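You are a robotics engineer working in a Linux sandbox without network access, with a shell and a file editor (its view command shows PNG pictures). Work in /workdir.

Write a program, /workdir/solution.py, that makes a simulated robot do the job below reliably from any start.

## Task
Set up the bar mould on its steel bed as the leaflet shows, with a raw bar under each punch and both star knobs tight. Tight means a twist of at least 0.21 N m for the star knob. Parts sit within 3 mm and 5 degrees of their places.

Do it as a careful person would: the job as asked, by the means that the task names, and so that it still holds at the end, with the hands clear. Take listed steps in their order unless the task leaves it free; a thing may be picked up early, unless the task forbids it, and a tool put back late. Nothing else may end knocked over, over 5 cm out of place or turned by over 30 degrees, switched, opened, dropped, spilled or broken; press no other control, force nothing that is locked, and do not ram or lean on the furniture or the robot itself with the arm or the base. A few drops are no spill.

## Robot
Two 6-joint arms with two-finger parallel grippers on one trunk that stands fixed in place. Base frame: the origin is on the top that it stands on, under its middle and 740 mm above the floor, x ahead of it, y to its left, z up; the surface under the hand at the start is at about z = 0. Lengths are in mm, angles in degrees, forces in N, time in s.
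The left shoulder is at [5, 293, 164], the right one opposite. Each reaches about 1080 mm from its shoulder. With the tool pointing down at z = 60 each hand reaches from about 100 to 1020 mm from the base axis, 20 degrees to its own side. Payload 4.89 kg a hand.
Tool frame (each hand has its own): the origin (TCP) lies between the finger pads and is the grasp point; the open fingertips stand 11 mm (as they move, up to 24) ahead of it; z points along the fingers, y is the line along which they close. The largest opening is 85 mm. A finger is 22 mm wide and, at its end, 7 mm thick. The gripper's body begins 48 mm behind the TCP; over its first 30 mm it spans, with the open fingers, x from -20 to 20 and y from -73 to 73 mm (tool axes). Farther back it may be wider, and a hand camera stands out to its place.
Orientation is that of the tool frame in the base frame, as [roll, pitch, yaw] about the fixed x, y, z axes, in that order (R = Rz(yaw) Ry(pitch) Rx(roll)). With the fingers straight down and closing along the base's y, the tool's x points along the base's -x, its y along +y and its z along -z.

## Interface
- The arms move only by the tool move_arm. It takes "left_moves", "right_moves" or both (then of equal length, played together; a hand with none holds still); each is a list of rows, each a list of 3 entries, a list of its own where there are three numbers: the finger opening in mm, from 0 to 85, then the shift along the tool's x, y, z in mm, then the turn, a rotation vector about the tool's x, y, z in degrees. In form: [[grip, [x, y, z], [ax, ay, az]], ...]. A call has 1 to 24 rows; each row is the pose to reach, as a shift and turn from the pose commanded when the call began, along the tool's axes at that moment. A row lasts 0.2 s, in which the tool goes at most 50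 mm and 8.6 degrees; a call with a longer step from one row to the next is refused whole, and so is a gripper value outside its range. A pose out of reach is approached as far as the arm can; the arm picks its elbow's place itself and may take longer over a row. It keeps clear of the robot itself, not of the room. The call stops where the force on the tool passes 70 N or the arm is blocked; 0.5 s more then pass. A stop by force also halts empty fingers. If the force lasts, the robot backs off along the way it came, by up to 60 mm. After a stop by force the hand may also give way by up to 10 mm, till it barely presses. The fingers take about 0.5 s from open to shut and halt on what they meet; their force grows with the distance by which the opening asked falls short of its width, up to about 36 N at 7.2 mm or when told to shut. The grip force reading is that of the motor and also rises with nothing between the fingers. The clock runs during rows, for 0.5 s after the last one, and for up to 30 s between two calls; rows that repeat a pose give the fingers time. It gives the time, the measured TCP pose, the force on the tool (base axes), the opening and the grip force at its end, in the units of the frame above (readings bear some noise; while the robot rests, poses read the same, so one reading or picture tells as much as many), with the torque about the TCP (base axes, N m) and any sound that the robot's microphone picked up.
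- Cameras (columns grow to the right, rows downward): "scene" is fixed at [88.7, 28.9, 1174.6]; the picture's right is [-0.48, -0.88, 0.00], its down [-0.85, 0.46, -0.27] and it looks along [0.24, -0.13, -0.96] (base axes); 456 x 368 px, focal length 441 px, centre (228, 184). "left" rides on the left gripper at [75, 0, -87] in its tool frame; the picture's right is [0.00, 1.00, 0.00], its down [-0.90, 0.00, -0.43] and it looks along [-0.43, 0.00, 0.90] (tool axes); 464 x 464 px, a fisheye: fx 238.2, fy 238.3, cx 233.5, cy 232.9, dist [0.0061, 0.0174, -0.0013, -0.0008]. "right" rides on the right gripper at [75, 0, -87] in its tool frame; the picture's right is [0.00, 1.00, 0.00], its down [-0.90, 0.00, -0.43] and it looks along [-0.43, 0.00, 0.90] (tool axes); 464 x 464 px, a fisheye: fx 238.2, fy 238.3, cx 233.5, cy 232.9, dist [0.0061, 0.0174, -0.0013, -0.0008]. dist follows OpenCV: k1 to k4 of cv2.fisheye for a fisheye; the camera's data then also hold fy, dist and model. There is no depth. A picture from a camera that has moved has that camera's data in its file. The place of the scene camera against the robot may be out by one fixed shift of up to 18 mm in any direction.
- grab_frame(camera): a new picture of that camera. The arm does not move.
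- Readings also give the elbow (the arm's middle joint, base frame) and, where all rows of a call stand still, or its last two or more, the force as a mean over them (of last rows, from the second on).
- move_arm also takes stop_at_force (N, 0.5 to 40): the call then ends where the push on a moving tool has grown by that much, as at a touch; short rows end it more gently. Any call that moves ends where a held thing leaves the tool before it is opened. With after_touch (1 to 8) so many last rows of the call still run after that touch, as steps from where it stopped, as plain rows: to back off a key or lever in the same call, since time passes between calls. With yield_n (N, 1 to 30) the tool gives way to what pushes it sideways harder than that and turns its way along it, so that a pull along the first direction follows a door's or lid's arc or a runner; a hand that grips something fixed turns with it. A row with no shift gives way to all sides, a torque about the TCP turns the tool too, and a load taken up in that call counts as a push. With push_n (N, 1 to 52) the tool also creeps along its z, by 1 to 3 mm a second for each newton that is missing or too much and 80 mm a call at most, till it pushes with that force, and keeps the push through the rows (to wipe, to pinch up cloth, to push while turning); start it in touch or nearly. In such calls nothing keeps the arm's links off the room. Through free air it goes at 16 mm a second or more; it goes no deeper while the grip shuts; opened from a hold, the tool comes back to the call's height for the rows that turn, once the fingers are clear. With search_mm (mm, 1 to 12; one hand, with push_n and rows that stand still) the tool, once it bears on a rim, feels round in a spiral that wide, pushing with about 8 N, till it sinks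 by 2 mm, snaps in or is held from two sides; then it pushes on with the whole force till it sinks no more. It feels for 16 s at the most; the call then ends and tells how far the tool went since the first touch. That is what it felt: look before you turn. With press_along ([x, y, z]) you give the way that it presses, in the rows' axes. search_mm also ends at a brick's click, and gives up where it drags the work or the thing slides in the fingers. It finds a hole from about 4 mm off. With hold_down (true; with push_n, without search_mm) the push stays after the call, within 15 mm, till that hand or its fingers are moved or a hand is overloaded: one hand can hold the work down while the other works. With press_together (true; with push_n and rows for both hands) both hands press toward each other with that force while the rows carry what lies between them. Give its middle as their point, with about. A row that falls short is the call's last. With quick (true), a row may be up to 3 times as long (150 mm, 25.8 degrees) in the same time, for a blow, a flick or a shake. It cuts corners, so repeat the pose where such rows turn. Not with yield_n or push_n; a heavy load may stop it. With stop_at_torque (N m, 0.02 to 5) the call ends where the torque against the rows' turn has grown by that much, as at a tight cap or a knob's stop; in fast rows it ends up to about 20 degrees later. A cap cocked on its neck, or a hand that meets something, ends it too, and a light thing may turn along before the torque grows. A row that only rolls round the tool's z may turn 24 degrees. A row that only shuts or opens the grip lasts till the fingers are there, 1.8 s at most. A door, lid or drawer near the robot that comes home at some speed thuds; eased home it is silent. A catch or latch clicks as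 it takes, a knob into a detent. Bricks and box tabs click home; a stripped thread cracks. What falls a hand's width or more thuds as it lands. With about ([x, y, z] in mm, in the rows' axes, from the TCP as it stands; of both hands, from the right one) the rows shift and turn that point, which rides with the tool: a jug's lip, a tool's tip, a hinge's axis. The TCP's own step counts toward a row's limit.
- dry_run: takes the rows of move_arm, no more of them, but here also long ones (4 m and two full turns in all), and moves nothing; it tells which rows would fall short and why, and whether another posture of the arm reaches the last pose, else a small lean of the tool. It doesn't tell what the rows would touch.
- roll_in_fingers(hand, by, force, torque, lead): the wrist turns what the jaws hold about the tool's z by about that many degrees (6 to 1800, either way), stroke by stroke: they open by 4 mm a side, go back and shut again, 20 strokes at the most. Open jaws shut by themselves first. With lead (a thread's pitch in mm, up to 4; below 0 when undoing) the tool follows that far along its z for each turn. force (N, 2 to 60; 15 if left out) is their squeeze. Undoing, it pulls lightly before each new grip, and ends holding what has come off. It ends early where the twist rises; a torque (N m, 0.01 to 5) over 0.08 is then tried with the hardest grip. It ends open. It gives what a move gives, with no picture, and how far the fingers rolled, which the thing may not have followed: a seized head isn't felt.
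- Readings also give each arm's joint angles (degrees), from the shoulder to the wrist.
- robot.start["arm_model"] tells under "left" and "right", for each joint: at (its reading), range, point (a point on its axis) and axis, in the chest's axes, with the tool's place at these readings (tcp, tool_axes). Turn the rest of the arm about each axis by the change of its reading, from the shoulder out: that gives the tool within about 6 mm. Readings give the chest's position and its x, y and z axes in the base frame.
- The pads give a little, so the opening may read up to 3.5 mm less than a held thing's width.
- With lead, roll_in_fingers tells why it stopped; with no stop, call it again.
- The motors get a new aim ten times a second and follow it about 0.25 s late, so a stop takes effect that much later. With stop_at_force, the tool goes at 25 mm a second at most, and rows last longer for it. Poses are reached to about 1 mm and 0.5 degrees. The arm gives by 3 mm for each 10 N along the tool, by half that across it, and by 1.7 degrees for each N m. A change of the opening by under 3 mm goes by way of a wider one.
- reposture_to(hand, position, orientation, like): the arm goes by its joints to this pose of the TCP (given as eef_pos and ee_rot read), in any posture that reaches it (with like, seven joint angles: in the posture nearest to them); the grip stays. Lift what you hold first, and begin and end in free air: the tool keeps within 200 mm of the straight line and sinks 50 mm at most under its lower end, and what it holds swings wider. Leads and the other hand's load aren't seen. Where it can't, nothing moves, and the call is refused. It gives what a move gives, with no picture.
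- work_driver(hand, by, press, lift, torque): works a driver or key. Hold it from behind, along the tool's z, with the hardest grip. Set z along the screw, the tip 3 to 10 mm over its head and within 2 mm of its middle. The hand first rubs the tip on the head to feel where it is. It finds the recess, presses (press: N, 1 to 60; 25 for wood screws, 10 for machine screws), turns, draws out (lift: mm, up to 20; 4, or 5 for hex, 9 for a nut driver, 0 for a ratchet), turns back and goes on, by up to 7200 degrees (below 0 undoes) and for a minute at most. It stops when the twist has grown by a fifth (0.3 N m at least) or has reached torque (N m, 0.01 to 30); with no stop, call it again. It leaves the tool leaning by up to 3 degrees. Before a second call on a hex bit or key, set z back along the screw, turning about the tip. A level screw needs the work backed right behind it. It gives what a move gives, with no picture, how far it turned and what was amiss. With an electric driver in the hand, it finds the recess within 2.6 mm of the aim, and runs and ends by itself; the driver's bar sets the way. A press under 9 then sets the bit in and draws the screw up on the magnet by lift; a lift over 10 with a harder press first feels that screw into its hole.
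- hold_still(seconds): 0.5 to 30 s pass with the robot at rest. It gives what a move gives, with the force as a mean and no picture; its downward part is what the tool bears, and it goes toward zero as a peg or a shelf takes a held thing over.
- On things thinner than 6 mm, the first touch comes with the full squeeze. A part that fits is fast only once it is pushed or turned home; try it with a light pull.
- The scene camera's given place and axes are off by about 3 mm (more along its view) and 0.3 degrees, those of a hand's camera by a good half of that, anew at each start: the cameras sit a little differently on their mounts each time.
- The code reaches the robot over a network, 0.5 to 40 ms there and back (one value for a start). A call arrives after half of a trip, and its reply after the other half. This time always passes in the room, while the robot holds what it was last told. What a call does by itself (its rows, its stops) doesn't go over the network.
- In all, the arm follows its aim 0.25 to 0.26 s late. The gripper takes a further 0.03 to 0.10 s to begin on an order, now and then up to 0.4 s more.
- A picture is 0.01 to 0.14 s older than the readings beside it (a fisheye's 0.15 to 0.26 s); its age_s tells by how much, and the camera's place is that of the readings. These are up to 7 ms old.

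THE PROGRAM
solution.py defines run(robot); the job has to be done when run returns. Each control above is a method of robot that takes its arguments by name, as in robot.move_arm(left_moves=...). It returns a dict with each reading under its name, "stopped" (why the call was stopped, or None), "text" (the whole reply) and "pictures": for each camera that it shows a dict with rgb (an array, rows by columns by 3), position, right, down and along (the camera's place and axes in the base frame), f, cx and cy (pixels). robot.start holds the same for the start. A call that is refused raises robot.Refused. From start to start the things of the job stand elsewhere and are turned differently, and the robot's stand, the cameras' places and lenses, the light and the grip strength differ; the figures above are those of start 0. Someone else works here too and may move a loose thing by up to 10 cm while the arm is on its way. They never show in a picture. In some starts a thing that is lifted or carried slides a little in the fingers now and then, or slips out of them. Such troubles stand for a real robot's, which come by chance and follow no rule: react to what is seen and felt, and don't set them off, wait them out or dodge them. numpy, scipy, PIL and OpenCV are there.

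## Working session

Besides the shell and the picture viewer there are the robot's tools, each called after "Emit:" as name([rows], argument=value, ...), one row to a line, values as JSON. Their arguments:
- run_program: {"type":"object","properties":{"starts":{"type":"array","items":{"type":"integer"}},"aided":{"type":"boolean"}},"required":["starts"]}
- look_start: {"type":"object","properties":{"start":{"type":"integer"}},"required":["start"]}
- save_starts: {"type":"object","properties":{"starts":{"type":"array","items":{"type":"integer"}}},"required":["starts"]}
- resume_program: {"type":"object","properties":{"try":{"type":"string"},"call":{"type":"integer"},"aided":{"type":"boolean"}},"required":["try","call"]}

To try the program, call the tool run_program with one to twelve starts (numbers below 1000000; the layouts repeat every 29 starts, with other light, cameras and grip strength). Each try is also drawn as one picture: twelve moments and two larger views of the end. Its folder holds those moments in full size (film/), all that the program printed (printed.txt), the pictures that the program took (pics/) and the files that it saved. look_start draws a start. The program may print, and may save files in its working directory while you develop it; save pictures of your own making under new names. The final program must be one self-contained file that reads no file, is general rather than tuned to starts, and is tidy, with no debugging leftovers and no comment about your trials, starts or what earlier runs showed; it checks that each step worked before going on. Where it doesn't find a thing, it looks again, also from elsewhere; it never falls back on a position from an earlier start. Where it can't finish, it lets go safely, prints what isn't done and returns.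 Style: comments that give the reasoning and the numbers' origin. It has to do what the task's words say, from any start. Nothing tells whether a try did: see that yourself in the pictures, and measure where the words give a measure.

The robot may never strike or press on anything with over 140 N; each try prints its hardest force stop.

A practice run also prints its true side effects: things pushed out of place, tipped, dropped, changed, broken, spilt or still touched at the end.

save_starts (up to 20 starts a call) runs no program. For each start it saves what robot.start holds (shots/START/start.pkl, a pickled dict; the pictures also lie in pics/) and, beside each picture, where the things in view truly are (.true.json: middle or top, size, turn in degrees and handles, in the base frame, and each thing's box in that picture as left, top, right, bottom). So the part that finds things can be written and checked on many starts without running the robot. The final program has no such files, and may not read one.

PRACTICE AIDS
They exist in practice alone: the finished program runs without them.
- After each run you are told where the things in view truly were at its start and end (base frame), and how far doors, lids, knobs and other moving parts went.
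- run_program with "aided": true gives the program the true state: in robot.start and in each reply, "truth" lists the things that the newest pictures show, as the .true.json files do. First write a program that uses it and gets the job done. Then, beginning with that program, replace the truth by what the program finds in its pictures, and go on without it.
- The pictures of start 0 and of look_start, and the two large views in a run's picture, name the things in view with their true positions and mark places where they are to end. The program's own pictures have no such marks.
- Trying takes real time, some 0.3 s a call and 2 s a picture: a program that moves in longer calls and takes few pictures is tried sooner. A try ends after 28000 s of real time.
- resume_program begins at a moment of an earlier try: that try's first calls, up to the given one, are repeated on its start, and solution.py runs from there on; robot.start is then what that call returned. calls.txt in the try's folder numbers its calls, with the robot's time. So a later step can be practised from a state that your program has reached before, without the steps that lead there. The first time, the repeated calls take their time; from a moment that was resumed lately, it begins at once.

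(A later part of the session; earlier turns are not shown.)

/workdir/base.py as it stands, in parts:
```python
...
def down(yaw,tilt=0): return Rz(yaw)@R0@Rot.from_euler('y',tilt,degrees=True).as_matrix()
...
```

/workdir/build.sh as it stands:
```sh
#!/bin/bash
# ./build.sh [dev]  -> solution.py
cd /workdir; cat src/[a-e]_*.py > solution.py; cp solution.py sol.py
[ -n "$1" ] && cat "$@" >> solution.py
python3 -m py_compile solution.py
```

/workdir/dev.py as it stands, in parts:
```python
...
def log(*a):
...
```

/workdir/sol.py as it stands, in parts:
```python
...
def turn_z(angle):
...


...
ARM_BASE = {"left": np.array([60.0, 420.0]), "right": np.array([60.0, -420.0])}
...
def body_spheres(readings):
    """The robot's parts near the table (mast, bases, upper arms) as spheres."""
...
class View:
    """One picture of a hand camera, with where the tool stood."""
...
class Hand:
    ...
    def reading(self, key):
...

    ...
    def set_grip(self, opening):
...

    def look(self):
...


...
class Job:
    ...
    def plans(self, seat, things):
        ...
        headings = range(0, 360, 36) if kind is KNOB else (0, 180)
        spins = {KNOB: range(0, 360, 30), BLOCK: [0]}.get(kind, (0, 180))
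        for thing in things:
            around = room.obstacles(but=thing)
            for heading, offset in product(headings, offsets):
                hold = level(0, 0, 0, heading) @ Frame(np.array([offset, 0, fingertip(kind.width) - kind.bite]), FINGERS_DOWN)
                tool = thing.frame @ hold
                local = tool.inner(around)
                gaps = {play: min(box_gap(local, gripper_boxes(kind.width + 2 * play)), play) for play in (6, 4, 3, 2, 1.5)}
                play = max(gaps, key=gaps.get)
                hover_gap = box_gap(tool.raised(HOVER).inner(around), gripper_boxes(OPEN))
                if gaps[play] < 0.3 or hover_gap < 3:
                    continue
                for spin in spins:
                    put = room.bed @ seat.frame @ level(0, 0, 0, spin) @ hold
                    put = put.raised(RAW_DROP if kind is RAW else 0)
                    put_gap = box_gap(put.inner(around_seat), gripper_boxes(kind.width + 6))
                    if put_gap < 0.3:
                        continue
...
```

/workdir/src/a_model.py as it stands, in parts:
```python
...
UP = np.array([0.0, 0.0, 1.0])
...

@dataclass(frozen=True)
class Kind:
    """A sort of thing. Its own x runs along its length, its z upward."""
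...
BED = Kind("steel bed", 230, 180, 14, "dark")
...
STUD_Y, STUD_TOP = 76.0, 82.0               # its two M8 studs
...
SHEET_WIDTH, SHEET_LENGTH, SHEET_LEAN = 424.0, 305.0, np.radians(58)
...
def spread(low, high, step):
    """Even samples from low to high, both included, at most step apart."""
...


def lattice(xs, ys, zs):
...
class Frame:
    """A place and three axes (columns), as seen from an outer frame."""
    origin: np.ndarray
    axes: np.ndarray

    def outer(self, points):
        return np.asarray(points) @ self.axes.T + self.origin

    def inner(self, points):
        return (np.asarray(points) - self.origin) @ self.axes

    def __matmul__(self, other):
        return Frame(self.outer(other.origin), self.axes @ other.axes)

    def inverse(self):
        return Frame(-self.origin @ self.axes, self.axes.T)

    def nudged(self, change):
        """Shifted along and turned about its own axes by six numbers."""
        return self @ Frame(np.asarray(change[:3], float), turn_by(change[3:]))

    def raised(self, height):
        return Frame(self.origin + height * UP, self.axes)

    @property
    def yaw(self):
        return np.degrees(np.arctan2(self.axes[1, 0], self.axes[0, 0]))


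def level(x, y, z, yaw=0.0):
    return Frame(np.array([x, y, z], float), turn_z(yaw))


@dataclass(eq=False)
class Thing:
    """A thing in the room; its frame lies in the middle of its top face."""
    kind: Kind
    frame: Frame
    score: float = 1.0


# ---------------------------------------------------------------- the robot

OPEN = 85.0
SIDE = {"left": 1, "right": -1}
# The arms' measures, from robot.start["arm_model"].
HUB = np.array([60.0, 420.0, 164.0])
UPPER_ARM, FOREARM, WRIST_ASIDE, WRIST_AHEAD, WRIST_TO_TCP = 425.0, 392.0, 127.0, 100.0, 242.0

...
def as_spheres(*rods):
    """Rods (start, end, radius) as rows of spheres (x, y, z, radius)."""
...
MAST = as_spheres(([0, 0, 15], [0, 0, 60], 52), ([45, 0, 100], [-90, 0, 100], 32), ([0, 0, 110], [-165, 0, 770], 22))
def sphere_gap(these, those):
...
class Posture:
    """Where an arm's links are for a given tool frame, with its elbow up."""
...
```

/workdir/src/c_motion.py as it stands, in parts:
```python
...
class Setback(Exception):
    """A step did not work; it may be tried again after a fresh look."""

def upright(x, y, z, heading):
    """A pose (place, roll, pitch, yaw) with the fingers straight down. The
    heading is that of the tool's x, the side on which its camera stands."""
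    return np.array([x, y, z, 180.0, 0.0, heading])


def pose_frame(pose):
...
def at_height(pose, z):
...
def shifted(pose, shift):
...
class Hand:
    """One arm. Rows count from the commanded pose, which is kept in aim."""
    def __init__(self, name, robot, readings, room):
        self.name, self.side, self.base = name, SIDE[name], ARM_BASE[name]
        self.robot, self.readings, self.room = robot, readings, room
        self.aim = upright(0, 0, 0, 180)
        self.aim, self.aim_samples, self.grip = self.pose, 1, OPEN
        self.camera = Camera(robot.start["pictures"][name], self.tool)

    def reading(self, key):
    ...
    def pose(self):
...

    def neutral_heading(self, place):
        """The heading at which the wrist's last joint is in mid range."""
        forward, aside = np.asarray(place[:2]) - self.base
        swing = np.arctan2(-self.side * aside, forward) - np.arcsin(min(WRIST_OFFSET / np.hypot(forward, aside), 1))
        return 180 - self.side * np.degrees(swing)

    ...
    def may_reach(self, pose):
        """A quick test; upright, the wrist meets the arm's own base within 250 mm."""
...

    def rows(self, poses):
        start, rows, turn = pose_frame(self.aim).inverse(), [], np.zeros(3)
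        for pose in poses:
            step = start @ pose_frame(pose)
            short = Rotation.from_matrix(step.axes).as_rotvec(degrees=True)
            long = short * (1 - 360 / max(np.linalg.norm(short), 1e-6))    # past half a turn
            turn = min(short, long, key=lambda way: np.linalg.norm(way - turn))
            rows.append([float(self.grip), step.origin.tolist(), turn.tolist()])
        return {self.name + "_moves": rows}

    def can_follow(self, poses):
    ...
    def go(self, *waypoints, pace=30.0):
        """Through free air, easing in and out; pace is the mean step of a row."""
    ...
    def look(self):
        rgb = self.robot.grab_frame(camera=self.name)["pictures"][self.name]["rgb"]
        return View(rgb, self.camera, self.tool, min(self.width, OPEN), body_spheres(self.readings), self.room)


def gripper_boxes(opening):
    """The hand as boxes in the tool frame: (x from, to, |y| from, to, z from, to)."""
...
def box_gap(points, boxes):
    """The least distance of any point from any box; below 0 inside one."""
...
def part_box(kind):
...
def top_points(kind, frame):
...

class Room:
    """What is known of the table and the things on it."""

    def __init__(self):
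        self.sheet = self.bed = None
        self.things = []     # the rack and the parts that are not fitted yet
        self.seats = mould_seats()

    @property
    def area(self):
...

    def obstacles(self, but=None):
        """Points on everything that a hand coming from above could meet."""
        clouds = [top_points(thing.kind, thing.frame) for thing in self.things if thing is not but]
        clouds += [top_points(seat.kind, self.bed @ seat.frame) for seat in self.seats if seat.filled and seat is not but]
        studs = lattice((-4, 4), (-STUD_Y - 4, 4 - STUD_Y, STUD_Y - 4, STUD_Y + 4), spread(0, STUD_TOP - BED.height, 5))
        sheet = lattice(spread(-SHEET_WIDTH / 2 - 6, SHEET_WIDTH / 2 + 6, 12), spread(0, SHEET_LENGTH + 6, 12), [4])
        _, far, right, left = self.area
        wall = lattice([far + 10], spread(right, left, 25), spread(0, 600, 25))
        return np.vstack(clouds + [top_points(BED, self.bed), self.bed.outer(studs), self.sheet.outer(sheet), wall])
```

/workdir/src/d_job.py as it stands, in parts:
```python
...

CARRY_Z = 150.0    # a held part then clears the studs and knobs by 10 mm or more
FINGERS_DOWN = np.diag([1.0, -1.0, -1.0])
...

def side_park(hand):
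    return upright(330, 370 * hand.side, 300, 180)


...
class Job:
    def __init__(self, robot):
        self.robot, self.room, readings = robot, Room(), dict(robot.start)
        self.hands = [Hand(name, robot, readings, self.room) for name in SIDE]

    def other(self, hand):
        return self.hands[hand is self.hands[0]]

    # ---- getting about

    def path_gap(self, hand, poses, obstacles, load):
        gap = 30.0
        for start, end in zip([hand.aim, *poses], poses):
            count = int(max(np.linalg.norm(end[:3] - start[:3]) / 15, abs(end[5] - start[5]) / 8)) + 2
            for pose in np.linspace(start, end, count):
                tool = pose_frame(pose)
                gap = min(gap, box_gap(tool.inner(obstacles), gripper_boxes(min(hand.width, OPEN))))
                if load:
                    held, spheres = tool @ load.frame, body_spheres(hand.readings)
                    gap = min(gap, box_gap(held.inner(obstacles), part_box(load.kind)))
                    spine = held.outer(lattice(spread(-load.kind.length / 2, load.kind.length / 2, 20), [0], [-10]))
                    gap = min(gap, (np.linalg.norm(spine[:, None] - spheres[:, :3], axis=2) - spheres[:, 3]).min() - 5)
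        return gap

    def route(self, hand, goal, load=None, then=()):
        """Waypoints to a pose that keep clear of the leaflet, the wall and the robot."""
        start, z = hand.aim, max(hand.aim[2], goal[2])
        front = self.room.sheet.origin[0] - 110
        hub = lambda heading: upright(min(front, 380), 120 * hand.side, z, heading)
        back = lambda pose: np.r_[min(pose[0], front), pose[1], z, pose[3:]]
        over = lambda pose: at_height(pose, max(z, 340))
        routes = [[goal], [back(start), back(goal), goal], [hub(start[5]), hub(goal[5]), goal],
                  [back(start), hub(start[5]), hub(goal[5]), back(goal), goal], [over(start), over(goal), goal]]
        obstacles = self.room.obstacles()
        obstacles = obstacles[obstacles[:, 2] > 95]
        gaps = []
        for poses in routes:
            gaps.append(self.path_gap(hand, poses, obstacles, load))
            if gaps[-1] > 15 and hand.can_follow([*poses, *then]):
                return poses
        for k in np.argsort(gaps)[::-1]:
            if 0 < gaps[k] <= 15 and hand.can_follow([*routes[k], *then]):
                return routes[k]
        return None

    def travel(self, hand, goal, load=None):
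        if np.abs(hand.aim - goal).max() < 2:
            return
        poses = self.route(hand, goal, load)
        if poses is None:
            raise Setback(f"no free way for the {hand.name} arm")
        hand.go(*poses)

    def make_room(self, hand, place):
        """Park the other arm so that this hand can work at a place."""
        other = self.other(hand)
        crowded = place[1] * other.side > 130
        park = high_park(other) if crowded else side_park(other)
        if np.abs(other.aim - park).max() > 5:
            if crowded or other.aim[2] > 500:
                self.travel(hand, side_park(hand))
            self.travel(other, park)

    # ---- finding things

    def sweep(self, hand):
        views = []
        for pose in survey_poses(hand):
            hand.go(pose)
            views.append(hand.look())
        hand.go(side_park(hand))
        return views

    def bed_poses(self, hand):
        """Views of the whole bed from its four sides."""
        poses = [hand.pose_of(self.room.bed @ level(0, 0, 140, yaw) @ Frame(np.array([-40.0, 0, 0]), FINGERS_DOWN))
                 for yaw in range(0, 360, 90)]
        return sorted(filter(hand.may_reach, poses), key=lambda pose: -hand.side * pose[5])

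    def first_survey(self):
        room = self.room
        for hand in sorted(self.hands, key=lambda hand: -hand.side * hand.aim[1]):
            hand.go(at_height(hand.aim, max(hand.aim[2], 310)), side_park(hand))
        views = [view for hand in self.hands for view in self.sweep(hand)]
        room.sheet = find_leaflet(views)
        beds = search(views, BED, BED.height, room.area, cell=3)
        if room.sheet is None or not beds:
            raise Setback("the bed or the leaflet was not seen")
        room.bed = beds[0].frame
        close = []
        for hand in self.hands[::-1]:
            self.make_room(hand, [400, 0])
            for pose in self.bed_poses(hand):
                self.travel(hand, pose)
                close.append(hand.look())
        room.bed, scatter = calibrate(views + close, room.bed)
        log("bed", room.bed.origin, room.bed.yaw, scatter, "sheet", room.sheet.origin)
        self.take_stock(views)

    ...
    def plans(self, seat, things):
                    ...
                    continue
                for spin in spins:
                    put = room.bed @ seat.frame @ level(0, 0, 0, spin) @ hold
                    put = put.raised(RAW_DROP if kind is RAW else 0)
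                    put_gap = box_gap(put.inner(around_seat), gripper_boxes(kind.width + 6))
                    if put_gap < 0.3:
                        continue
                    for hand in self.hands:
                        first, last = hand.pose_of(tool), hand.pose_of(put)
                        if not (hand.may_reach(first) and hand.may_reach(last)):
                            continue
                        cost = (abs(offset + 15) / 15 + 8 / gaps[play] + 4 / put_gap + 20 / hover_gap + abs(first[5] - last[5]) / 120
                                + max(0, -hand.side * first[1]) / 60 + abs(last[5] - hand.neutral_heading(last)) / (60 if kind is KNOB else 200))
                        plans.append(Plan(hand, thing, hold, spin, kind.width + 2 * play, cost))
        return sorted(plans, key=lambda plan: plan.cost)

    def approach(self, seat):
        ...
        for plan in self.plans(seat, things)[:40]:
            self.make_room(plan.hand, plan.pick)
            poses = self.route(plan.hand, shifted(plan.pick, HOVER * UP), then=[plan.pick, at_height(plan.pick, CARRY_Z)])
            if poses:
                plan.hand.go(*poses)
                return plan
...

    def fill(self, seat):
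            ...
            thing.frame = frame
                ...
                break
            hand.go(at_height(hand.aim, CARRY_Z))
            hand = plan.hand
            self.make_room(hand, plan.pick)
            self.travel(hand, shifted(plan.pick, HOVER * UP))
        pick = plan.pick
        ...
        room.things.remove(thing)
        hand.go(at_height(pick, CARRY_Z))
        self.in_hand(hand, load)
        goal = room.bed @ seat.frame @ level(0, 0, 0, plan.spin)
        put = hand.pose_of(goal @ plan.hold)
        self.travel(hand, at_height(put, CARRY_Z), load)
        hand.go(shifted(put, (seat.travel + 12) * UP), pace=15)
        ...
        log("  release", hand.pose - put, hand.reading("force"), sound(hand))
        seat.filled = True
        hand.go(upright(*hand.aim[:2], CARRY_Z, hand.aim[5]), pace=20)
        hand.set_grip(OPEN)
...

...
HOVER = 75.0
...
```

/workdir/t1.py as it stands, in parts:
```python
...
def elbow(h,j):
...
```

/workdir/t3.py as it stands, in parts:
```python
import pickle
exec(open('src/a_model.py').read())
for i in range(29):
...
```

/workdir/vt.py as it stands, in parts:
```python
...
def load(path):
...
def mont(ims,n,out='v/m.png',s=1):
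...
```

```bash
cd /workdir && python3 - <<'E'
s=open('src/a_model.py').read()
s=s.replace("425.0, 392.0, 127.0, 100.0, 242.0","425.0, 392.0, 134.0, 100.0, 242.0")
open('src/a_model.py','w').write(s)

s=open('src/c_motion.py').read()
s=s.replace('''def upright(x, y, z, heading):
    """A pose (place, roll, pitch, yaw) with the fingers straight down. The
    heading is that of the tool's x, the side on which its camera stands."""
    return np.array([x, y, z, 180.0, 0.0, heading])
''','''def downward(x, y, z, heading, pitch=0.0):
    """A pose (place, roll, pitch, yaw) with the fingers down. The heading is
    that of the tool's x, the side on which its camera stands."""
    return np.array([x, y, z, 180.0, pitch, heading])
''').replace("upright(","downward(")
s=s.replace("self.name, self.side, self.base = name, SIDE[name], ARM_BASE[name]","self.name, self.side, self.other = name, SIDE[name], None")
s=s.replace("self.pose, 1, OPEN\n","self.pose, 1, OPEN\n        self.load = None    # the Thing in the fingers, its frame seen from the tool\n")
old=s[s.index("    def neutral_heading"):s.index("    def rows(")]
new='''    @property
    def posture(self):
        return Posture(self.side, self.tool)

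    def pose_of(self, tool):
        """A tool frame as a pose, with the heading that the wrist can reach."""
        roll, pitch, _ = Rotation.from_matrix(tool.axes).as_euler("xyz", degrees=True)
        posture = Posture(self.side, tool)
        return np.r_[tool.origin, roll % 360, pitch, posture.neutral + posture.twist]

'''
s=s.replace(old,new)
s=s.replace('''        return View(rgb, self.camera, self.tool, min(self.width, OPEN), body_spheres(self.readings), self.room)''','''        robot = np.vstack([MAST, self.posture.upper, self.other.posture.spheres])
        return View(rgb, self.camera, self.tool, min(self.width, OPEN), robot, self.room)''')
old=s[s.index("    def obstacles(self"):]
new='''    @property
    def leaflet(self):
        return self.sheet.outer(SHEET_POINTS)

    def obstacles(self, but=None):
        """Points on everything that a hand coming from above could meet."""
        clouds = [top_points(thing.kind, thing.frame) for thing in self.things if thing is not but]
        clouds += [top_points(seat.kind, self.bed @ seat.frame) for seat in self.seats if seat.filled and seat is not but]
        return np.vstack(clouds + [top_points(BED, self.bed), self.bed.outer(STUD_POINTS), self.leaflet])

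    def arm_gap(self, posture):
        """How far an arm's links stay from the two walls, the leaflet and the mast."""
        _, far, _, left = self.area
        spheres = np.vstack([posture.middle, posture.lower])
        walls = (np.array([far + 10, left + 25]) - spheres[:, :2] - spheres[:, 3:]).min()
        wrist = spheres[spheres[:, 3] > 35]    # the gripper has its own, finer model
        leaflet = (cdist(wrist[:, :3], self.leaflet[::3]) - wrist[:, 3:]).min()
        return min(walls, leaflet, sphere_gap(spheres, MAST) + 10, sphere_gap(posture.lower, posture.upper) + 10)


'''
s=s.replace(old,new)
s=s.replace('''class Room:
''','''STUD_POINTS = lattice((-4, 4), (-STUD_Y - 4, 4 - STUD_Y, STUD_Y - 4, STUD_Y + 4), spread(0, STUD_TOP - BED.height, 5))
SHEET_POINTS = lattice(spread(-SHEET_WIDTH / 2 - 6, SHEET_WIDTH / 2 + 6, 12), spread(0, SHEET_LENGTH + 6, 12), [4])


class Room:
''')
open('src/c_motion.py','w').write(s)

s=open('src/d_job.py').read()
old=s[s.index("def side_park"):s.index("@dataclass\nclass Plan")]
new='''def parks(hand):
    """Where an idle hand waits: high on its own side; or over the middle, which
    swings its shoulder back, so that the other hand can work at this arm's foot."""
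    return [downward(430, 300 * hand.side, 520, 180), downward(150, 10 * hand.side, 650, 180)]


def survey_poses(hand):
    """Views of the hand's half of the table, all above the leaflet's top. They
    keep the arm's links within 20 mm of its foot's width, and so off any wall."""
    return [downward(x, y * hand.side, z, 180, pitch) for x, y, z, pitch in
            ((370, 300, 300, -20), (570, 290, 310, 0), (480, 80, 310, 0), (290, 120, 270, -30))]


'''
s=s.replace(old,new)
old=s[s.index("    def other(self, hand)"):s.index("    # ---- finding things")]
new='''    # ---- getting about

    def gap(self, hand, pose, obstacles, other):
        """The room left round an arm, its hand and its load in a pose."""
        tool = pose_frame(pose)
        posture = Posture(hand.side, tool)
        if not posture.in_range:
            return -np.inf
        gap = min(self.room.arm_gap(posture), sphere_gap(posture.spheres, other.spheres),
                  box_gap(tool.inner(obstacles), gripper_boxes(max(min(hand.width, OPEN), hand.grip))))
        if hand.load:
            held, box = tool @ hand.load.frame, part_box(hand.load.kind)
            spine = as_spheres((*held.outer(lattice(box[0, :2], [0], [box[0, 4] / 2])), 15))
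            gap = min(gap, box_gap(held.inner(obstacles), box),
                      sphere_gap(spine, np.vstack([MAST, posture.upper, other.spheres])) + 10)
        return gap

    def route(self, hand, goal, then=()):
        """The shortest of some simple ways to a pose that keeps clear of everything."""
        start, obstacles, other = hand.aim, self.room.obstacles(), hand.other.posture
        needed = min(MARGIN, *(self.gap(hand, pose, obstacles, other) - 2 for pose in (start, goal)))
        z = max(start[2], goal[2])
        ways = [[goal], [at_height(start, z), at_height(goal, z), goal]]
        for x, y, z in product((220, 330, 440), range(-300, 301, 100), (max(min(start[2], goal[2]), CARRY_Z), 340)):
            for headings in ([(start[5] + goal[5]) / 2], [start[5], goal[5]]):
                stops = [downward(x, y, z, heading) for heading in headings]
                ways += [stops + [goal],
                         [at_height(start, max(z, start[2])), *stops, at_height(goal, max(z, goal[2])), goal]]
        refusals = 0
        for way in sorted(ways, key=lambda way: sum(map(leg_length, [start, *way], way)) + 100 * len(way)):
            poses = np.vstack([np.linspace(a, b, int(leg_length(a, b) / 15) + 2) for a, b in zip([start, *way], way)])
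            if all(self.gap(hand, pose, obstacles, other) > needed for k in (4, 0, 2, 6, 1, 3, 5, 7) for pose in poses[k::8]):
                way = [b for a, b in zip([start, *way], way) if leg_length(a, b) > 1] or [goal]
                if hand.can_follow([*way, *then]):
                    return way
                refusals += 1
                if refusals == 4:
                    break
        return None

    def travel(self, hand, goal):
        if leg_length(hand.aim, goal) > 3:
            way = self.route(hand, goal)
            if way is None:
                raise Setback(f"no free way for the {hand.name} arm")
            hand.go(*way)

    def park_for(self, hand, poses):
        """A park of the other arm that leaves this one room in all those poses."""
        spheres = np.vstack([Posture(hand.side, pose_frame(pose)).spheres for pose in poses])
        for park in parks(hand.other):
            if sphere_gap(spheres, Posture(-hand.side, pose_frame(park)).spheres) > MARGIN:
                return park
        return None

    def make_room(self, hand, park):
        if leg_length(hand.other.aim, park) > 10:
            if hand.aim[2] > 600 or self.route(hand.other, park) is None:
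                self.travel(hand, parks(hand)[0])
            self.travel(hand.other, park)

'''
s=s.replace(old,new)
s=s.replace('''for name in SIDE]
''','''for name in SIDE]
        self.hands[0].other, self.hands[1].other = self.hands[::-1]
''')
s=s.replace("        hand.go(side_park(hand))\n","        hand.go(parks(hand)[0])\n")
s=s.replace("hand.go(at_height(hand.aim, max(hand.aim[2], 310)), side_park(hand))","hand.go(parks(hand)[0])")
s=s.replace("return sorted(filter(hand.may_reach, poses), key","poses = [pose for pose in poses if self.gap(hand, pose, self.room.obstacles(), hand.other.posture) > MARGIN]\n        return sorted(poses, key")
s=s.replace("self.make_room(hand, [400, 0])","self.make_room(hand, parks(hand.other)[0])")
s=s.replace("CARRY_Z = 150.0 ","MARGIN = 15.0\nCARRY_Z = 150.0 ")
s=s.replace('''                        first, last = hand.pose_of(tool), hand.pose_of(put)
                        if not (hand.may_reach(first) and hand.may_reach(last)):
                            continue
''','''                        first, last = hand.pose_of(tool), hand.pose_of(put)
                        postures = [Posture(hand.side, frame) for frame in (tool, tool.raised(HOVER), put)]
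                        if not all(posture.in_range and room.arm_gap(posture) > MARGIN for posture in postures):
                            continue
''').replace("abs(last[5] - hand.neutral_heading(last))","abs(postures[2].twist)")
s=s.replace('''            self.make_room(plan.hand, plan.pick)
            poses = self.route(plan.hand, shifted(plan.pick, HOVER * UP), then=[plan.pick, at_height(plan.pick, CARRY_Z)])
''','''            park = self.park_for(plan.hand, [plan.pick, shifted(plan.pick, HOVER * UP)])
            if park is None:
                continue
            self.make_room(plan.hand, park)
            poses = self.route(plan.hand, shifted(plan.pick, HOVER * UP), then=[plan.pick])
''')
s=s.replace('''            hand.go(at_height(hand.aim, CARRY_Z))
            hand = plan.hand
            self.make_room(hand, plan.pick)
''','''            hand = plan.hand
            self.make_room(hand, self.park_for(plan.hand, [plan.pick, shifted(plan.pick, HOVER * UP)]))
''')
s=s.replace('''        hand.go(at_height(pick, CARRY_Z))
''','''        hand.go(shifted(pick, HOVER * UP))
        hand.load = load
''').replace("self.travel(hand, at_height(put, CARRY_Z), load)","self.travel(hand, at_height(put, CARRY_Z))").replace("        seat.filled = True\n","        seat.filled, hand.load = True, None\n").replace("upright(","downward(")
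s=s.replace("def parks(hand):",'''def leg_length(start, end):
    """A way's length; a degree counts as the 2 mm that it swings a held bar's end."""
    return max(dist(start[:3], end[:3]), 2 * np.abs(end[3:] - start[3:]).max())


def parks(hand):''')
open('src/d_job.py','w').write(s)
E
cat >> dev.py <<'E'
_note = Hand.note
def _nt(self, reply, aim=None):
    extra = [l for l in reply['text'].split('\n') if not l.startswith(_std + ('stops so far', 'stopped in row'))]
    if extra: log("   !!", reply['clock'], extra)
    return _note(self, reply, aim)
Hand.note = _nt
E
./build.sh dev.py
```

```text
(no output)
```

Emit:
run_program(starts=[0])

```text
start 0: the program crashed; ended at 115 s after 84 calls; force stops 0; side effects: none; picture: runs/012_start0/film.png
truly, at the start (base frame, mm): steel mould bed middle [419.0, -41.0, 41.0], turned -88.0 degrees; slotted end block middle [113.0, 47.0, 15.0], turned 30.0 degrees; slotted end block middle [225.0, 243.0, 15.0], turned -15.0 degrees; brass divider middle [384.0, 241.0, 23.0], turned -94.0 degrees; brass divider middle [422.0, 238.0, 23.0], turned -94.0 degrees; brass divider middle [460.0, 236.0, 23.0], turned -94.0 degrees; thick side wall middle [498.0, 233.0, 23.0], turned -94.0 degrees; thick side wall middle [536.0, 231.0, 23.0], turned -94.0 degrees; raw paste bar middle [142.0, -272.0, 6.0], turned -31.0 degrees; wooden punch middle [402.0, -298.0, 16.0], turned -89.0 degrees; raw paste bar middle [253.0, -312.0, 6.0], turned 88.0 degrees; wooden punch middle [436.0, -284.0, 16.0], turned -90.0 degrees; raw paste bar middle [310.0, -279.0, 6.0], turned 87.0 degrees; wooden punch middle [505.0, -259.0, 16.0], turned -97.0 degrees; raw paste bar middle [357.0, -258.0, 6.0], turned 91.0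 degrees; wooden punch middle [674.0, -352.0, 16.0], turned 42.0 degrees
truly, at the end (base frame, mm): steel mould bed middle [419.0, -41.0, 41.0], turned -88.0 degrees; slotted end block middle [113.0, 47.0, 15.0], turned 30.0 degrees; slotted end block middle [416.0, 54.0, 29.0], turned 92.0 degrees; brass divider middle [384.0, 241.0, 23.0], turned -94.0 degrees; brass divider middle [422.0, 238.0, 23.0], turned -94.0 degrees; brass divider middle [460.0, 236.0, 23.0], turned -94.0 degrees; thick side wall middle [498.0, 233.0, 23.0], turned -94.0 degrees; thick side wall middle [536.0, 231.0, 23.0], turned -94.0 degrees; raw paste bar middle [142.0, -272.0, 6.0], turned -31.0 degrees; wooden punch middle [402.0, -298.0, 16.0], turned -89.0 degrees; raw paste bar middle [253.0, -312.0, 6.0], turned 88.0 degrees; wooden punch middle [436.0, -284.0, 16.0], turned -90.0 degrees; raw paste bar middle [310.0, -279.0, 6.0], turned 87.0 degrees; wooden punch middle [505.0, -259.0, 16.0], turned -97.0 degrees; raw paste bar middle [357.0, -258.0, 6.0], turned 91.0 degrees; wooden punch middle [674.0, -352.0, 16.0], turned 42.0 degrees
Traceback (most recent call last):
  File "solution.py", line 1067, in run
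    job.fill(seat)
    ~~~~~~~~^^^^^^
  File "solution.py", line 966, in fill
    plan = self.approach(seat)
  File "solution.py", line 962, in approach
    raise Setback(f"no way to grip a {seat.kind.name}")
<run_path>.Setback: no way to grip a end block
```

```bash
cd /workdir && cat $(ls -d runs/* | tail -1)/log.txt | cut -c1-260
```

```text
<0><1><2><3><4><5><6><7><8><9><10><11><12><13><14><15>bed [419.31 -40.79  14.  ] 92.14 0.14 sheet [564. -52.   0.]
rack [(446, 236, 20, 176, 0.42)]
end block [(226, 240, 30, 74, 0.77), (118, 46, 30, 120, 0.65)]
brass divider [(422, 236, 38, 86, 0.85), (384, 238, 38, 86, 0.82), (460, 234, 38, 86, 0.77)]
side wall [(498, 232, 38, 86, 0.85), (536, 230, 38, 86, 0.84)]
raw bar [(142, -270, 12, 150, 0.8), (358, -256, 12, 92, 0.77), (312, -276, 12, 88, 0.76), (256, -306, 12, 88, 0.72)]
punch [(674, -352, 32, 42, 0.88), (436, -284, 32, 90, 0.82), (504, -260, 32, 82, 0.81), (402, -298, 32, 90, 0.81)]
clamp bar [(252, -102, 14, 92, 0.88)]
star knob [(192, -72, 22, 0, 0.83), (310, 130, 22, 0, 0.82)]
   dry left [377.02 -41.43 154.01 179.97   0.     2.01] [[440.0, 200.0, 150.0, 180.0, 0.0, 128.0], [230.0, 254.0, 109.0, 180.0, 0.0, 254.0], [230.0, 254.0, 34.0, 180.0, 0.0, 254.0]] left hand would fall short: row 6 (row 6: the arm would meet the robot's body;
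   dry left [377.02 -41.43 154.01 179.97   0.     2.01] [[330.0, 300.0, 150.0, 180.0, 0.0, 128.0], [230.0, 254.0, 109.0, 180.0, 0.0, 254.0], [230.0, 254.0, 34.0, 180.0, 0.0, 254.0]] left hand would fall short: row 6 (row 6: the arm would meet the robot's body;
   dry left [377.02 -41.43 154.01 179.97   0.     2.01] [[440.0, 300.0, 150.0, 180.0, 0.0, 128.0], [230.0, 254.0, 109.0, 180.0, 0.0, 254.0], [230.0, 254.0, 34.0, 180.0, 0.0, 254.0]] left hand would fall short: row 6 (row 6: the arm would meet the robot's body;
   dry left [377.02 -41.43 154.01 179.97   0.     2.01] [[440.0, 200.0, 340.0, 180.0, 0.0, 128.0], [230.0, 254.0, 109.0, 180.0, 0.0, 254.0], [230.0, 254.0, 34.0, 180.0, 0.0, 254.0]] left hand would fall short: row 6 (row 6: the arm would meet the robot's body;
   dry left [377.02 -41.43 154.01 179.97   0.     2.01] [[330.0, 200.0, 150.0, 180.0, 0.0, 128.0], [234.0, 269.0, 109.0, 180.0, 0.0, 254.0], [234.0, 269.0, 34.0, 180.0, 0.0, 254.0]] left hand would fall short: row 6 (row 6: the arm would meet the robot's body;
   dry left [377.02 -41.43 154.01 179.97   0.     2.01] [[440.0, 200.0, 150.0, 180.0, 0.0, 128.0], [234.0, 269.0, 109.0, 180.0, 0.0, 254.0], [234.0, 269.0, 34.0, 180.0, 0.0, 254.0]] left hand would fall short: row 6 (row 6: the arm would meet the robot's body;
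   dry left [377.02 -41.43 154.01 179.97   0.     2.01] [[440.0, 100.0, 150.0, 180.0, 0.0, 128.0], [234.0, 269.0, 109.0, 180.0, 0.0, 254.0], [234.0, 269.0, 34.0, 180.0, 0.0, 254.0]] left hand would fall short: row 6 (row 6: the arm would meet the robot's body;
   dry left [377.02 -41.43 154.01 179.97   0.     2.01] [[330.0, 300.0, 150.0, 180.0, 0.0, 128.0], [234.0, 269.0, 109.0, 180.0, 0.0, 254.0], [234.0, 269.0, 34.0, 180.0, 0.0, 254.0]] left hand would fall short: row 6 (row 6: the arm would meet the robot's body;
   dry left [377.02 -41.43 154.01 179.97   0.     2.01] [[330.0, 200.0, 150.0, 180.0, 0.0, 38.0], [234.0, 269.0, 109.0, 180.0, 0.0, 74.0], [234.0, 269.0, 34.0, 180.0, 0.0, 74.0]] left hand would fall short: row 6 (row 6: the arm would meet the robot's body; sh
   dry left [377.02 -41.43 154.01 179.97   0.     2.01] [[440.0, 100.0, 150.0, 180.0, 0.0, 38.0], [234.0, 269.0, 109.0, 180.0, 0.0, 74.0], [234.0, 269.0, 34.0, 180.0, 0.0, 74.0]] left hand would fall short: row 6 (row 6: the arm would meet the robot's body; sh
   dry left [377.02 -41.43 154.01 179.97   0.     2.01] [[330.0, 300.0, 150.0, 180.0, 0.0, 38.0], [234.0, 269.0, 109.0, 180.0, 0.0, 74.0], [234.0, 269.0, 34.0, 180.0, 0.0, 74.0]] left hand would fall short: row 6 (row 6: the arm would meet the robot's body; sh
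   dry left [377.02 -41.43 154.01 179.97   0.     2.01] [[440.0, 200.0, 150.0, 180.0, 0.0, 38.0], [234.0, 269.0, 109.0, 180.0, 0.0, 74.0], [234.0, 269.0, 34.0, 180.0, 0.0, 74.0]] left hand would fall short: row 6 (row 6: the arm would meet the robot's body; sh
<16>end block seen [224.92 243.95  30.  ] 74.80 [1. 1. 1. 1.] moved [-1.08  3.95 -0.  ]
  plan right [15.   -0.    4.13] 0 36 8.29
  down False [-0.26 -0.53 -0.13  0.1  -0.2  -0.2 ]
  grip 23.80 35.7 [-0.1 -0.2  1.7] [-0.26 -0.43 -0.03  0.1  -0.1   0.3 ]
<17>  held 23.80 [ 0.34  0.37 -2.04] [-0.01  0.21 -0.07] [nan  1.  1.  1.] [-0.2 -0.2 -1.4]
<18>  held 23.80 [0.47 0.54 0.21] [ 0.01 -0.57  0.1 ] [nan  1.  1.  1.] [ 0.6 -0.2 -2.8]
  insert False [-0.5  -0.37  0.12  0.11 -0.04 -0.04] [-3.  -1.7  2.5] [ 0.   -0.13  0.08] []
  release [-0.5  -0.47  0.12  0.11 -0.04 -0.04] [-0.1  0.1 -0.7] []
<19>  seated [ 0.49  0.23 -0.6 ] [-0.    0.56 -0.17] [1. 1. 1. 1.]
  bed [ 0.15 -0.17 -0.  ] 0.03 [1.   1.   0.83 1.  ] 115.20
```

```bash
cd /workdir && python3 - <<'E'
s=open('src/c_motion.py').read()
s=s.replace('''SHEET_POINTS =''','''MAST_POINTS = np.vstack([lattice(spread(0, 66, 11), (-25, -8, 8, 25), (90, 113)),    # its bracket and its foot
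                         *(lattice([50], [0], spread(0, 90, 15)) @ turn_z(angle) for angle in range(0, 360, 15))])
SHEET_POINTS =''')
s=s.replace("self.bed.outer(STUD_POINTS), self.leaflet])","self.bed.outer(STUD_POINTS), self.leaflet, MAST_POINTS])")
s=s.replace("return min(walls, leaflet, sphere_gap(spheres, MAST) + 10, sphere_gap(posture.lower, posture.upper) + 10)",
"return min(walls, leaflet, sphere_gap(wrist, MAST) + 25, sphere_gap(wrist, posture.upper) + 99, sphere_gap(posture.lower, posture.upper))")
open('src/c_motion.py','w').write(s)
s=open('src/d_job.py').read()
s=s.replace('''                if hand.can_follow([*way, *then]):
                    return way
''','''                if hand.can_follow([*way, *then]):
                    return way
                if then and hand.can_follow(way):
                    break
''')
s=s.replace("gripper_boxes(OPEN))","gripper_boxes(kind.width + 2 * play))")
s=s.replace('''            self.make_room(plan.hand, park)
''','''            self.make_room(plan.hand, park)
            plan.hand.set_grip(plan.opening)
''')
open('src/d_job.py','w').write(s)
E
./build.sh dev.py; python3 -c "
from sol import *
for z in (20,34,110):
  for p in (0,-25):
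    print(z,p,[(r,round(sphere_gap((P:=Posture(1,pose_frame(downward(60+r,420,z,180,p)))).lower,P.upper))) for r in (150,160,180,200,230,240,250,260,270)])
for s in (1,):
  class H: side=s
  for p in parks(H)+survey_poses(H):
    P=Posture(s,pose_frame(p)); S=np.vstack([P.middle,P.lower]); print(p,(S[:,1]+S[:,3]).max(),P.elbow.round())
"
```

```text
20 0 [(150, -43), (160, -30), (180, -29), (200, -18), (230, 7), (240, 17), (250, 26), (260, 36), (270, 46)]
20 -25 [(150, 16), (160, 26), (180, 46), (200, 66), (230, 96), (240, 106), (250, 117), (260, 127), (270, 137)]
34 0 [(150, -45), (160, -36), (180, -16), (200, -6), (230, 17), (240, 26), (250, 35), (260, 44), (270, 53)]
34 -25 [(150, 14), (160, 24), (180, 44), (200, 64), (230, 95), (240, 105), (250, 116), (260, 126), (270, 136)]
110 0 [(150, -66), (160, -45), (180, -8), (200, 12), (230, 43), (240, 53), (250, 63), (260, 74), (270, 84)]
110 -25 [(150, 28), (160, 38), (180, 57), (200, 77), (230, 107), (240, 117), (250, 126), (260, 136), (270, 146)]
[430. 300. 520. 180.   0. 180.] 488.0882958293733 [-22. 417. 581.]
[150.  10. 650. 180.   0. 180.] 434.37526452115117 [ 87. 374. 586.]
[370. 300. 300. 180. -20. 180.] 488.5393084569585 [-37. 417. 578.]
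[570. 290. 310. 180.   0. 180.] 481.2104626676618 [ 79. 420. 589.]
[480.  80. 310. 180.   0. 180.] 466.19463635426945 [ 90. 406. 588.]
[290. 120. 270. 180. -30. 180.] 493.5210876726648 [ 29. 434. 588.]
```

Emit:
run_program(starts=[0])

```text
start 0: the program crashed; ended at 29 s after 20 calls; force stops 0; side effects: none; picture: runs/013_start0/film.png
truly, at the start (base frame, mm): steel mould bed middle [419.0, -41.0, 41.0], turned -88.0 degrees; slotted end block middle [113.0, 47.0, 15.0], turned 30.0 degrees; slotted end block middle [225.0, 243.0, 15.0], turned -15.0 degrees; brass divider middle [384.0, 241.0, 23.0], turned -94.0 degrees; brass divider middle [422.0, 238.0, 23.0], turned -94.0 degrees; brass divider middle [460.0, 236.0, 23.0], turned -94.0 degrees; thick side wall middle [498.0, 233.0, 23.0], turned -94.0 degrees; thick side wall middle [536.0, 231.0, 23.0], turned -94.0 degrees; raw paste bar middle [142.0, -272.0, 6.0], turned -31.0 degrees; wooden punch middle [402.0, -298.0, 16.0], turned -89.0 degrees; raw paste bar middle [253.0, -312.0, 6.0], turned 88.0 degrees; wooden punch middle [436.0, -284.0, 16.0], turned -90.0 degrees; raw paste bar middle [310.0, -279.0, 6.0], turned 87.0 degrees; wooden punch middle [505.0, -259.0, 16.0], turned -97.0 degrees; raw paste bar middle [357.0, -258.0, 6.0], turned 91.0 degrees; wooden punch middle [674.0, -352.0, 16.0], turned 42.0 degrees
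truly, at the end (base frame, mm): steel mould bed middle [419.0, -41.0, 41.0], turned -88.0 degrees; slotted end block middle [113.0, 47.0, 15.0], turned 30.0 degrees; slotted end block middle [225.0, 243.0, 15.0], turned -15.0 degrees; brass divider middle [384.0, 241.0, 23.0], turned -94.0 degrees; brass divider middle [422.0, 238.0, 23.0], turned -94.0 degrees; brass divider middle [460.0, 236.0, 23.0], turned -94.0 degrees; thick side wall middle [498.0, 233.0, 23.0], turned -94.0 degrees; thick side wall middle [536.0, 231.0, 23.0], turned -94.0 degrees; raw paste bar middle [142.0, -272.0, 6.0], turned -31.0 degrees; wooden punch middle [402.0, -298.0, 16.0], turned -89.0 degrees; raw paste bar middle [253.0, -312.0, 6.0], turned 88.0 degrees; wooden punch middle [436.0, -284.0, 16.0], turned -90.0 degrees; raw paste bar middle [310.0, -279.0, 6.0], turned 87.0 degrees; wooden punch middle [505.0, -259.0, 16.0], turned -97.0 degrees; raw paste bar middle [357.0, -258.0, 6.0], turned 91.0 degrees; wooden punch middle [674.0, -352.0, 16.0], turned 42.0 degrees
Traceback (most recent call last):
  File "solution.py", line 1072, in run
    job.fill(seat)
    ~~~~~~~~^^^^^^
  File "solution.py", line 971, in fill
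    plan = self.approach(seat)
  File "solution.py", line 967, in approach
    raise Setback(f"no way to grip a {seat.kind.name}")
<run_path>.Setback: no way to grip a end block
```

```bash
cd /workdir && tail -n +10 $(ls -d runs/* | tail -1)/log.txt | grep -v "dry" | cut -c1-200
```

```text
(no output)
```

```bash
cd /workdir && sed -i 's/ sphere_gap(wrist, posture.upper) + 99, sphere_gap(posture.lower, posture.upper))/ sphere_gap(posture.lower, posture.upper) - 15)/' src/c_motion.py && ./build.sh dev.py
```

```text
(no output)
```

Emit:
run_program(starts=[0])

```text
start 0: the program crashed; ended at 158 s after 107 calls; force stops 0; side effects: none; picture: runs/014_start0/film.png
truly, at the start (base frame, mm): steel mould bed middle [419.0, -41.0, 41.0], turned -88.0 degrees; slotted end block middle [113.0, 47.0, 15.0], turned 30.0 degrees; slotted end block middle [225.0, 243.0, 15.0], turned -15.0 degrees; brass divider middle [384.0, 241.0, 23.0], turned -94.0 degrees; brass divider middle [422.0, 238.0, 23.0], turned -94.0 degrees; brass divider middle [460.0, 236.0, 23.0], turned -94.0 degrees; thick side wall middle [498.0, 233.0, 23.0], turned -94.0 degrees; thick side wall middle [536.0, 231.0, 23.0], turned -94.0 degrees; raw paste bar middle [142.0, -272.0, 6.0], turned -31.0 degrees; wooden punch middle [402.0, -298.0, 16.0], turned -89.0 degrees; raw paste bar middle [253.0, -312.0, 6.0], turned 88.0 degrees; wooden punch middle [436.0, -284.0, 16.0], turned -90.0 degrees; raw paste bar middle [310.0, -279.0, 6.0], turned 87.0 degrees; wooden punch middle [505.0, -259.0, 16.0], turned -97.0 degrees; raw paste bar middle [357.0, -258.0, 6.0], turned 91.0 degrees; wooden punch middle [674.0, -352.0, 16.0], turned 42.0 degrees
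truly, at the end (base frame, mm): steel mould bed middle [419.0, -41.0, 41.0], turned -88.0 degrees; slotted end block middle [416.0, 54.0, 29.0], turned 92.0 degrees; slotted end block middle [423.0, -136.0, 29.0], turned -88.0 degrees; brass divider middle [384.0, 241.0, 23.0], turned -94.0 degrees; brass divider middle [421.0, 238.0, 23.0], turned -94.0 degrees; brass divider middle [459.0, 236.0, 23.0], turned -94.0 degrees; thick side wall middle [497.0, 233.0, 23.0], turned -94.0 degrees; thick side wall middle [535.0, 231.0, 23.0], turned -94.0 degrees; raw paste bar middle [142.0, -272.0, 6.0], turned -31.0 degrees; wooden punch middle [402.0, -298.0, 16.0], turned -89.0 degrees; raw paste bar middle [253.0, -312.0, 6.0], turned 88.0 degrees; wooden punch middle [436.0, -284.0, 16.0], turned -90.0 degrees; raw paste bar middle [310.0, -279.0, 6.0], turned 87.0 degrees; wooden punch middle [505.0, -259.0, 16.0], turned -97.0 degrees; raw paste bar middle [357.0, -258.0, 6.0], turned 91.0 degrees; wooden punch middle [674.0, -352.0, 16.0], turned 42.0 degrees
Traceback (most recent call last):
  File "solution.py", line 1072, in run
    job.fill(seat)
    ~~~~~~~~^^^^^^
  File "solution.py", line 1006, in fill
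    self.travel(hand, at_height(put, CARRY_Z))
    ~~~~~~~~~~~^^^^^^^^^^^^^^^^^^^^^^^^^^^^^^^
  File "solution.py", line 853, in travel
    hand.go(*way)
    ~~~~~~~^^^^^^
  File "solution.py", line 626, in go
    raise Setback(f"the {self.name} arm was held up ({reply['stopped'] or 'out of reach'})")
<run_path>.Setback: the left arm was held up (stopped in row 1 (left hand): the held thing left the tool; the commanded pose is now the measured one)
```

```bash
cd /workdir && tail -n +10 $(ls -d runs/* | tail -1)/log.txt | grep -v "dry" | cut -c1-200
```

```text
<16>end block seen [112.6   46.71  30.  ] 120.15 [1. 1. 1. 1.] moved [-5.4   0.71 -0.  ]
  plan left [-45.     0.     4.13] 0 36 11.34
  down False [-0.3   0.4   0.27 -0.2   0.   -0.15]
  grip 24.20 35.8 [-0.4  0.6  1.6] [-0.3   0.3   0.27 -0.2   0.1  -0.15]
<17>  held 24.20 [-0.64  0.04 -0.1 ] [-0.21  0.14 -0.04] [1.   1.   0.75 0.96] [-0.3 -0.8 -3.4]
<18>  held 24.20 [-0.61 -0.12 -0.17] [-0.15 -0.04  0.01] [1. 1. 1. 1.] [ 0.5 -1.1 -2.8]
  insert False [ 0.07 -0.39  0.32  0.04  0.07 -0.04] [-1.4  0.1  3.5] [ 0.06 -0.15  0.03] []
  release [-0.03 -0.29  0.42  0.14 -0.03 -0.04] [ 0.5 -0.2  0.4] []
<19>  seated [-0.14  0.07 -0.1 ] [-0.   -0.06 -0.23] [1. 1. 1. 1.]
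  bed [ 0.06  0.33 -0.  ] -0.13 [1.   0.93 0.93 0.96] 104.90
<20>end block seen [225.32 244.12  30.  ] 74.89 [1. 1. 1. 1.] moved [-0.68  4.12 -0.  ]
  plan right [15.   -0.    4.13] 0 36 7.39
  down False [-0.53 -0.1   0.77  0.1   0.1  -0.09]
  grip 23.90 35.5 [-0.3 -0.3  0.2] [-0.53 -0.1   0.87  0.1   0.2  -0.09]
<21>  held 23.90 [ 0.3  -0.06 -3.28] [-0.01  0.9   0.07] [nan  1.  1.  1.] [ 0.1  0.2 -3.3]
<22>  held 23.90 [ 0.48  0.05 -2.29] [-0.01  0.11  0.24] [nan  1.  1.  1.] [ 0.7  0.4 -2.3]
  insert True [ 1.08  0.69  0.98 -0.06 -0.03 -0.14] [ 0.9  0.6 -1.5] [ 0.01 -0.1  -0.03] ["stopped in row 11 (right hand): the force on the tool changed by as much as was asked; the commanded pose now
  release [ 1.08  0.69  0.88 -0.06 -0.13 -0.14] [-0.1 -0.7 -0.4] []
<23>  seated [ 0.63  0.49 -1.89] [-0.   -0.72 -0.08] [1. 1. 1. 1.]
  bed [ 0.04 -0.32 -0.01] -0.02 [0.22 1.   1.   1.  ] 138.90
<24>brass divider seen [422.27 237.94  38.  ] 85.98 [1. 1. 1. 1.] moved [ 0.27  1.94 -0.  ]
  plan left [-15.     0.    10.39] 0 16 3.28
  down False [-1.32 -0.18  0.11  0.2   0.3   0.02]
  grip 3.80 32.8 [ 1.1 -0.5  0.6] [-1.02 -0.28  0.11  0.1   0.3   0.12]
<25>  held 0.00 [ -1.01   0.06 -66.69] [-0.    3.05 -0.33] [ 1.  1. nan  1.] [-0.6  0.   0.6]
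```

```bash
cd /workdir && tail -9 runs/014_start0/calls.txt; cat > x1.py <<'E'

def run(robot):
    r=robot.start
    robot.start['pictures']={n:robot.grab_frame(camera=n)['pictures'][n] for n in SIDE}
    job=Job(robot)
    h=job.hands[0]; h.grip=0
    for k in range(10):
        try: h.go(shifted(h.aim,8*UP),pace=5)
        except Setback as e: log(e)
        h.look(); log(h.readings['clock'],h.pose,h.width,h.reading('force'),h.reading('grip_force'))
E
./build.sh dev.py x1.py
```

```text
99 149.1 s grab_frame
100 151.4 s move_arm
101 152.9 s move_arm
102 154.3 s move_arm
103 155.8 s move_arm
104 156.9 s move_arm
105 156.9 s grab_frame
106 157.1 s dry_run
107 157.8 s move_arm
```

Emit:
resume_program(try="014_start0", call=103)

```text
start 0: the program ran to its end; ended at 167 s after 22 calls; force stops 0; side effects: none; picture: runs/015_start0/film.png
truly, at the start (base frame, mm): steel mould bed middle [419.0, -41.0, 41.0], turned -88.0 degrees; slotted end block middle [113.0, 47.0, 15.0], turned 30.0 degrees; slotted end block middle [225.0, 243.0, 15.0], turned -15.0 degrees; brass divider middle [384.0, 241.0, 23.0], turned -94.0 degrees; brass divider middle [422.0, 238.0, 23.0], turned -94.0 degrees; brass divider middle [460.0, 236.0, 23.0], turned -94.0 degrees; thick side wall middle [498.0, 233.0, 23.0], turned -94.0 degrees; thick side wall middle [536.0, 231.0, 23.0], turned -94.0 degrees; raw paste bar middle [142.0, -272.0, 6.0], turned -31.0 degrees; wooden punch middle [402.0, -298.0, 16.0], turned -89.0 degrees; raw paste bar middle [253.0, -312.0, 6.0], turned 88.0 degrees; wooden punch middle [436.0, -284.0, 16.0], turned -90.0 degrees; raw paste bar middle [310.0, -279.0, 6.0], turned 87.0 degrees; wooden punch middle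 [505.0, -259.0, 16.0], turned -97.0 degrees; raw paste bar middle [357.0, -258.0, 6.0], turned 91.0 degrees; wooden punch middle [674.0, -352.0, 16.0], turned 42.0 degrees
truly, at the end (base frame, mm): steel mould bed middle [419.0, -41.0, 41.0], turned -88.0 degrees; slotted end block middle [416.0, 54.0, 29.0], turned 92.0 degrees; slotted end block middle [423.0, -136.0, 29.0], turned -88.0 degrees; brass divider middle [384.0, 241.0, 23.0], turned -94.0 degrees; brass divider middle [421.0, 238.0, 23.0], turned -94.0 degrees; brass divider middle [459.0, 236.0, 23.0], turned -94.0 degrees; thick side wall middle [497.0, 233.0, 23.0], turned -94.0 degrees; thick side wall middle [535.0, 231.0, 23.0], turned -94.0 degrees; raw paste bar middle [142.0, -272.0, 6.0], turned -31.0 degrees; wooden punch middle [402.0, -298.0, 16.0], turned -89.0 degrees; raw paste bar middle [253.0, -312.0, 6.0], turned 88.0 degrees; wooden punch middle [436.0, -284.0, 16.0], turned -90.0 degrees; raw paste bar middle [310.0, -279.0, 6.0], turned 87.0 degrees; wooden punch middle [505.0, -259.0, 16.0], turned -97.0 degrees; raw paste bar middle [357.0, -258.0, 6.0], turned 91.0 degrees; wooden punch middle [674.0, -352.0, 16.0], turned 42.0 degrees
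```

```bash
cd /workdir && R=$(ls -d runs/* | tail -1); cat $R/log.txt | cut -c1-200; python3 -c "
from vt import *
fs=sorted(glob.glob('runs/014_start0/pics/*left.png'))[-2:]+sorted(glob.glob('$R/pics/*left.png'))[-11::2]
mont([cv2.imread(f) for f in fs],4)"
```

```text
<0>157.00 [420.3 222.4  82.1 180.2   0.3  86. ] 0.00 [-0.3 -0.1 -1.2] 28.6
the left arm was held up (stopped in row 2 (left hand): the held thing left the tool; the commanded pose is now the measured one)
<1>157.90 [420.  222.4  83.2 180.2   0.3  86. ] 0.00 [-0.1 -0.6  0.8] 28.7
<2>159.10 [420.2 222.4  91.  180.2   0.3  86. ] 0.00 [0.2 0.6 0.1] 28.8
<3>160.20 [419.7 222.3  99.2 180.2   0.3  86. ] 0.00 [ 0.2  0.  -0.9] 28.9
<4>161.40 [420.5 222.  107.3 180.2   0.3  86. ] 0.00 [0.  0.9 0.6] 29.1
<5>162.50 [420.3 222.  115.  180.2   0.3  86. ] 0.00 [ 0.5  0.2 -0.3] 29.4
<6>163.70 [420.1 222.7 123.4 180.2   0.3  86.1] 0.00 [ 0.  -0.4 -0.9] 28.8
<7>164.80 [420.  222.6 131.  180.2   0.3  86. ] 0.00 [ 0.6 -0.5 -0.1] 28.4
<8>165.90 [420.1 222.7 139.  180.2   0.3  86. ] 0.00 [ 0.3 -0.2 -0.5] 29.4
<9>167.10 [420.5 222.4 147.4 180.2   0.3  86. ] 0.00 [ 0.2 -0.2 -0.1] 28.7
```

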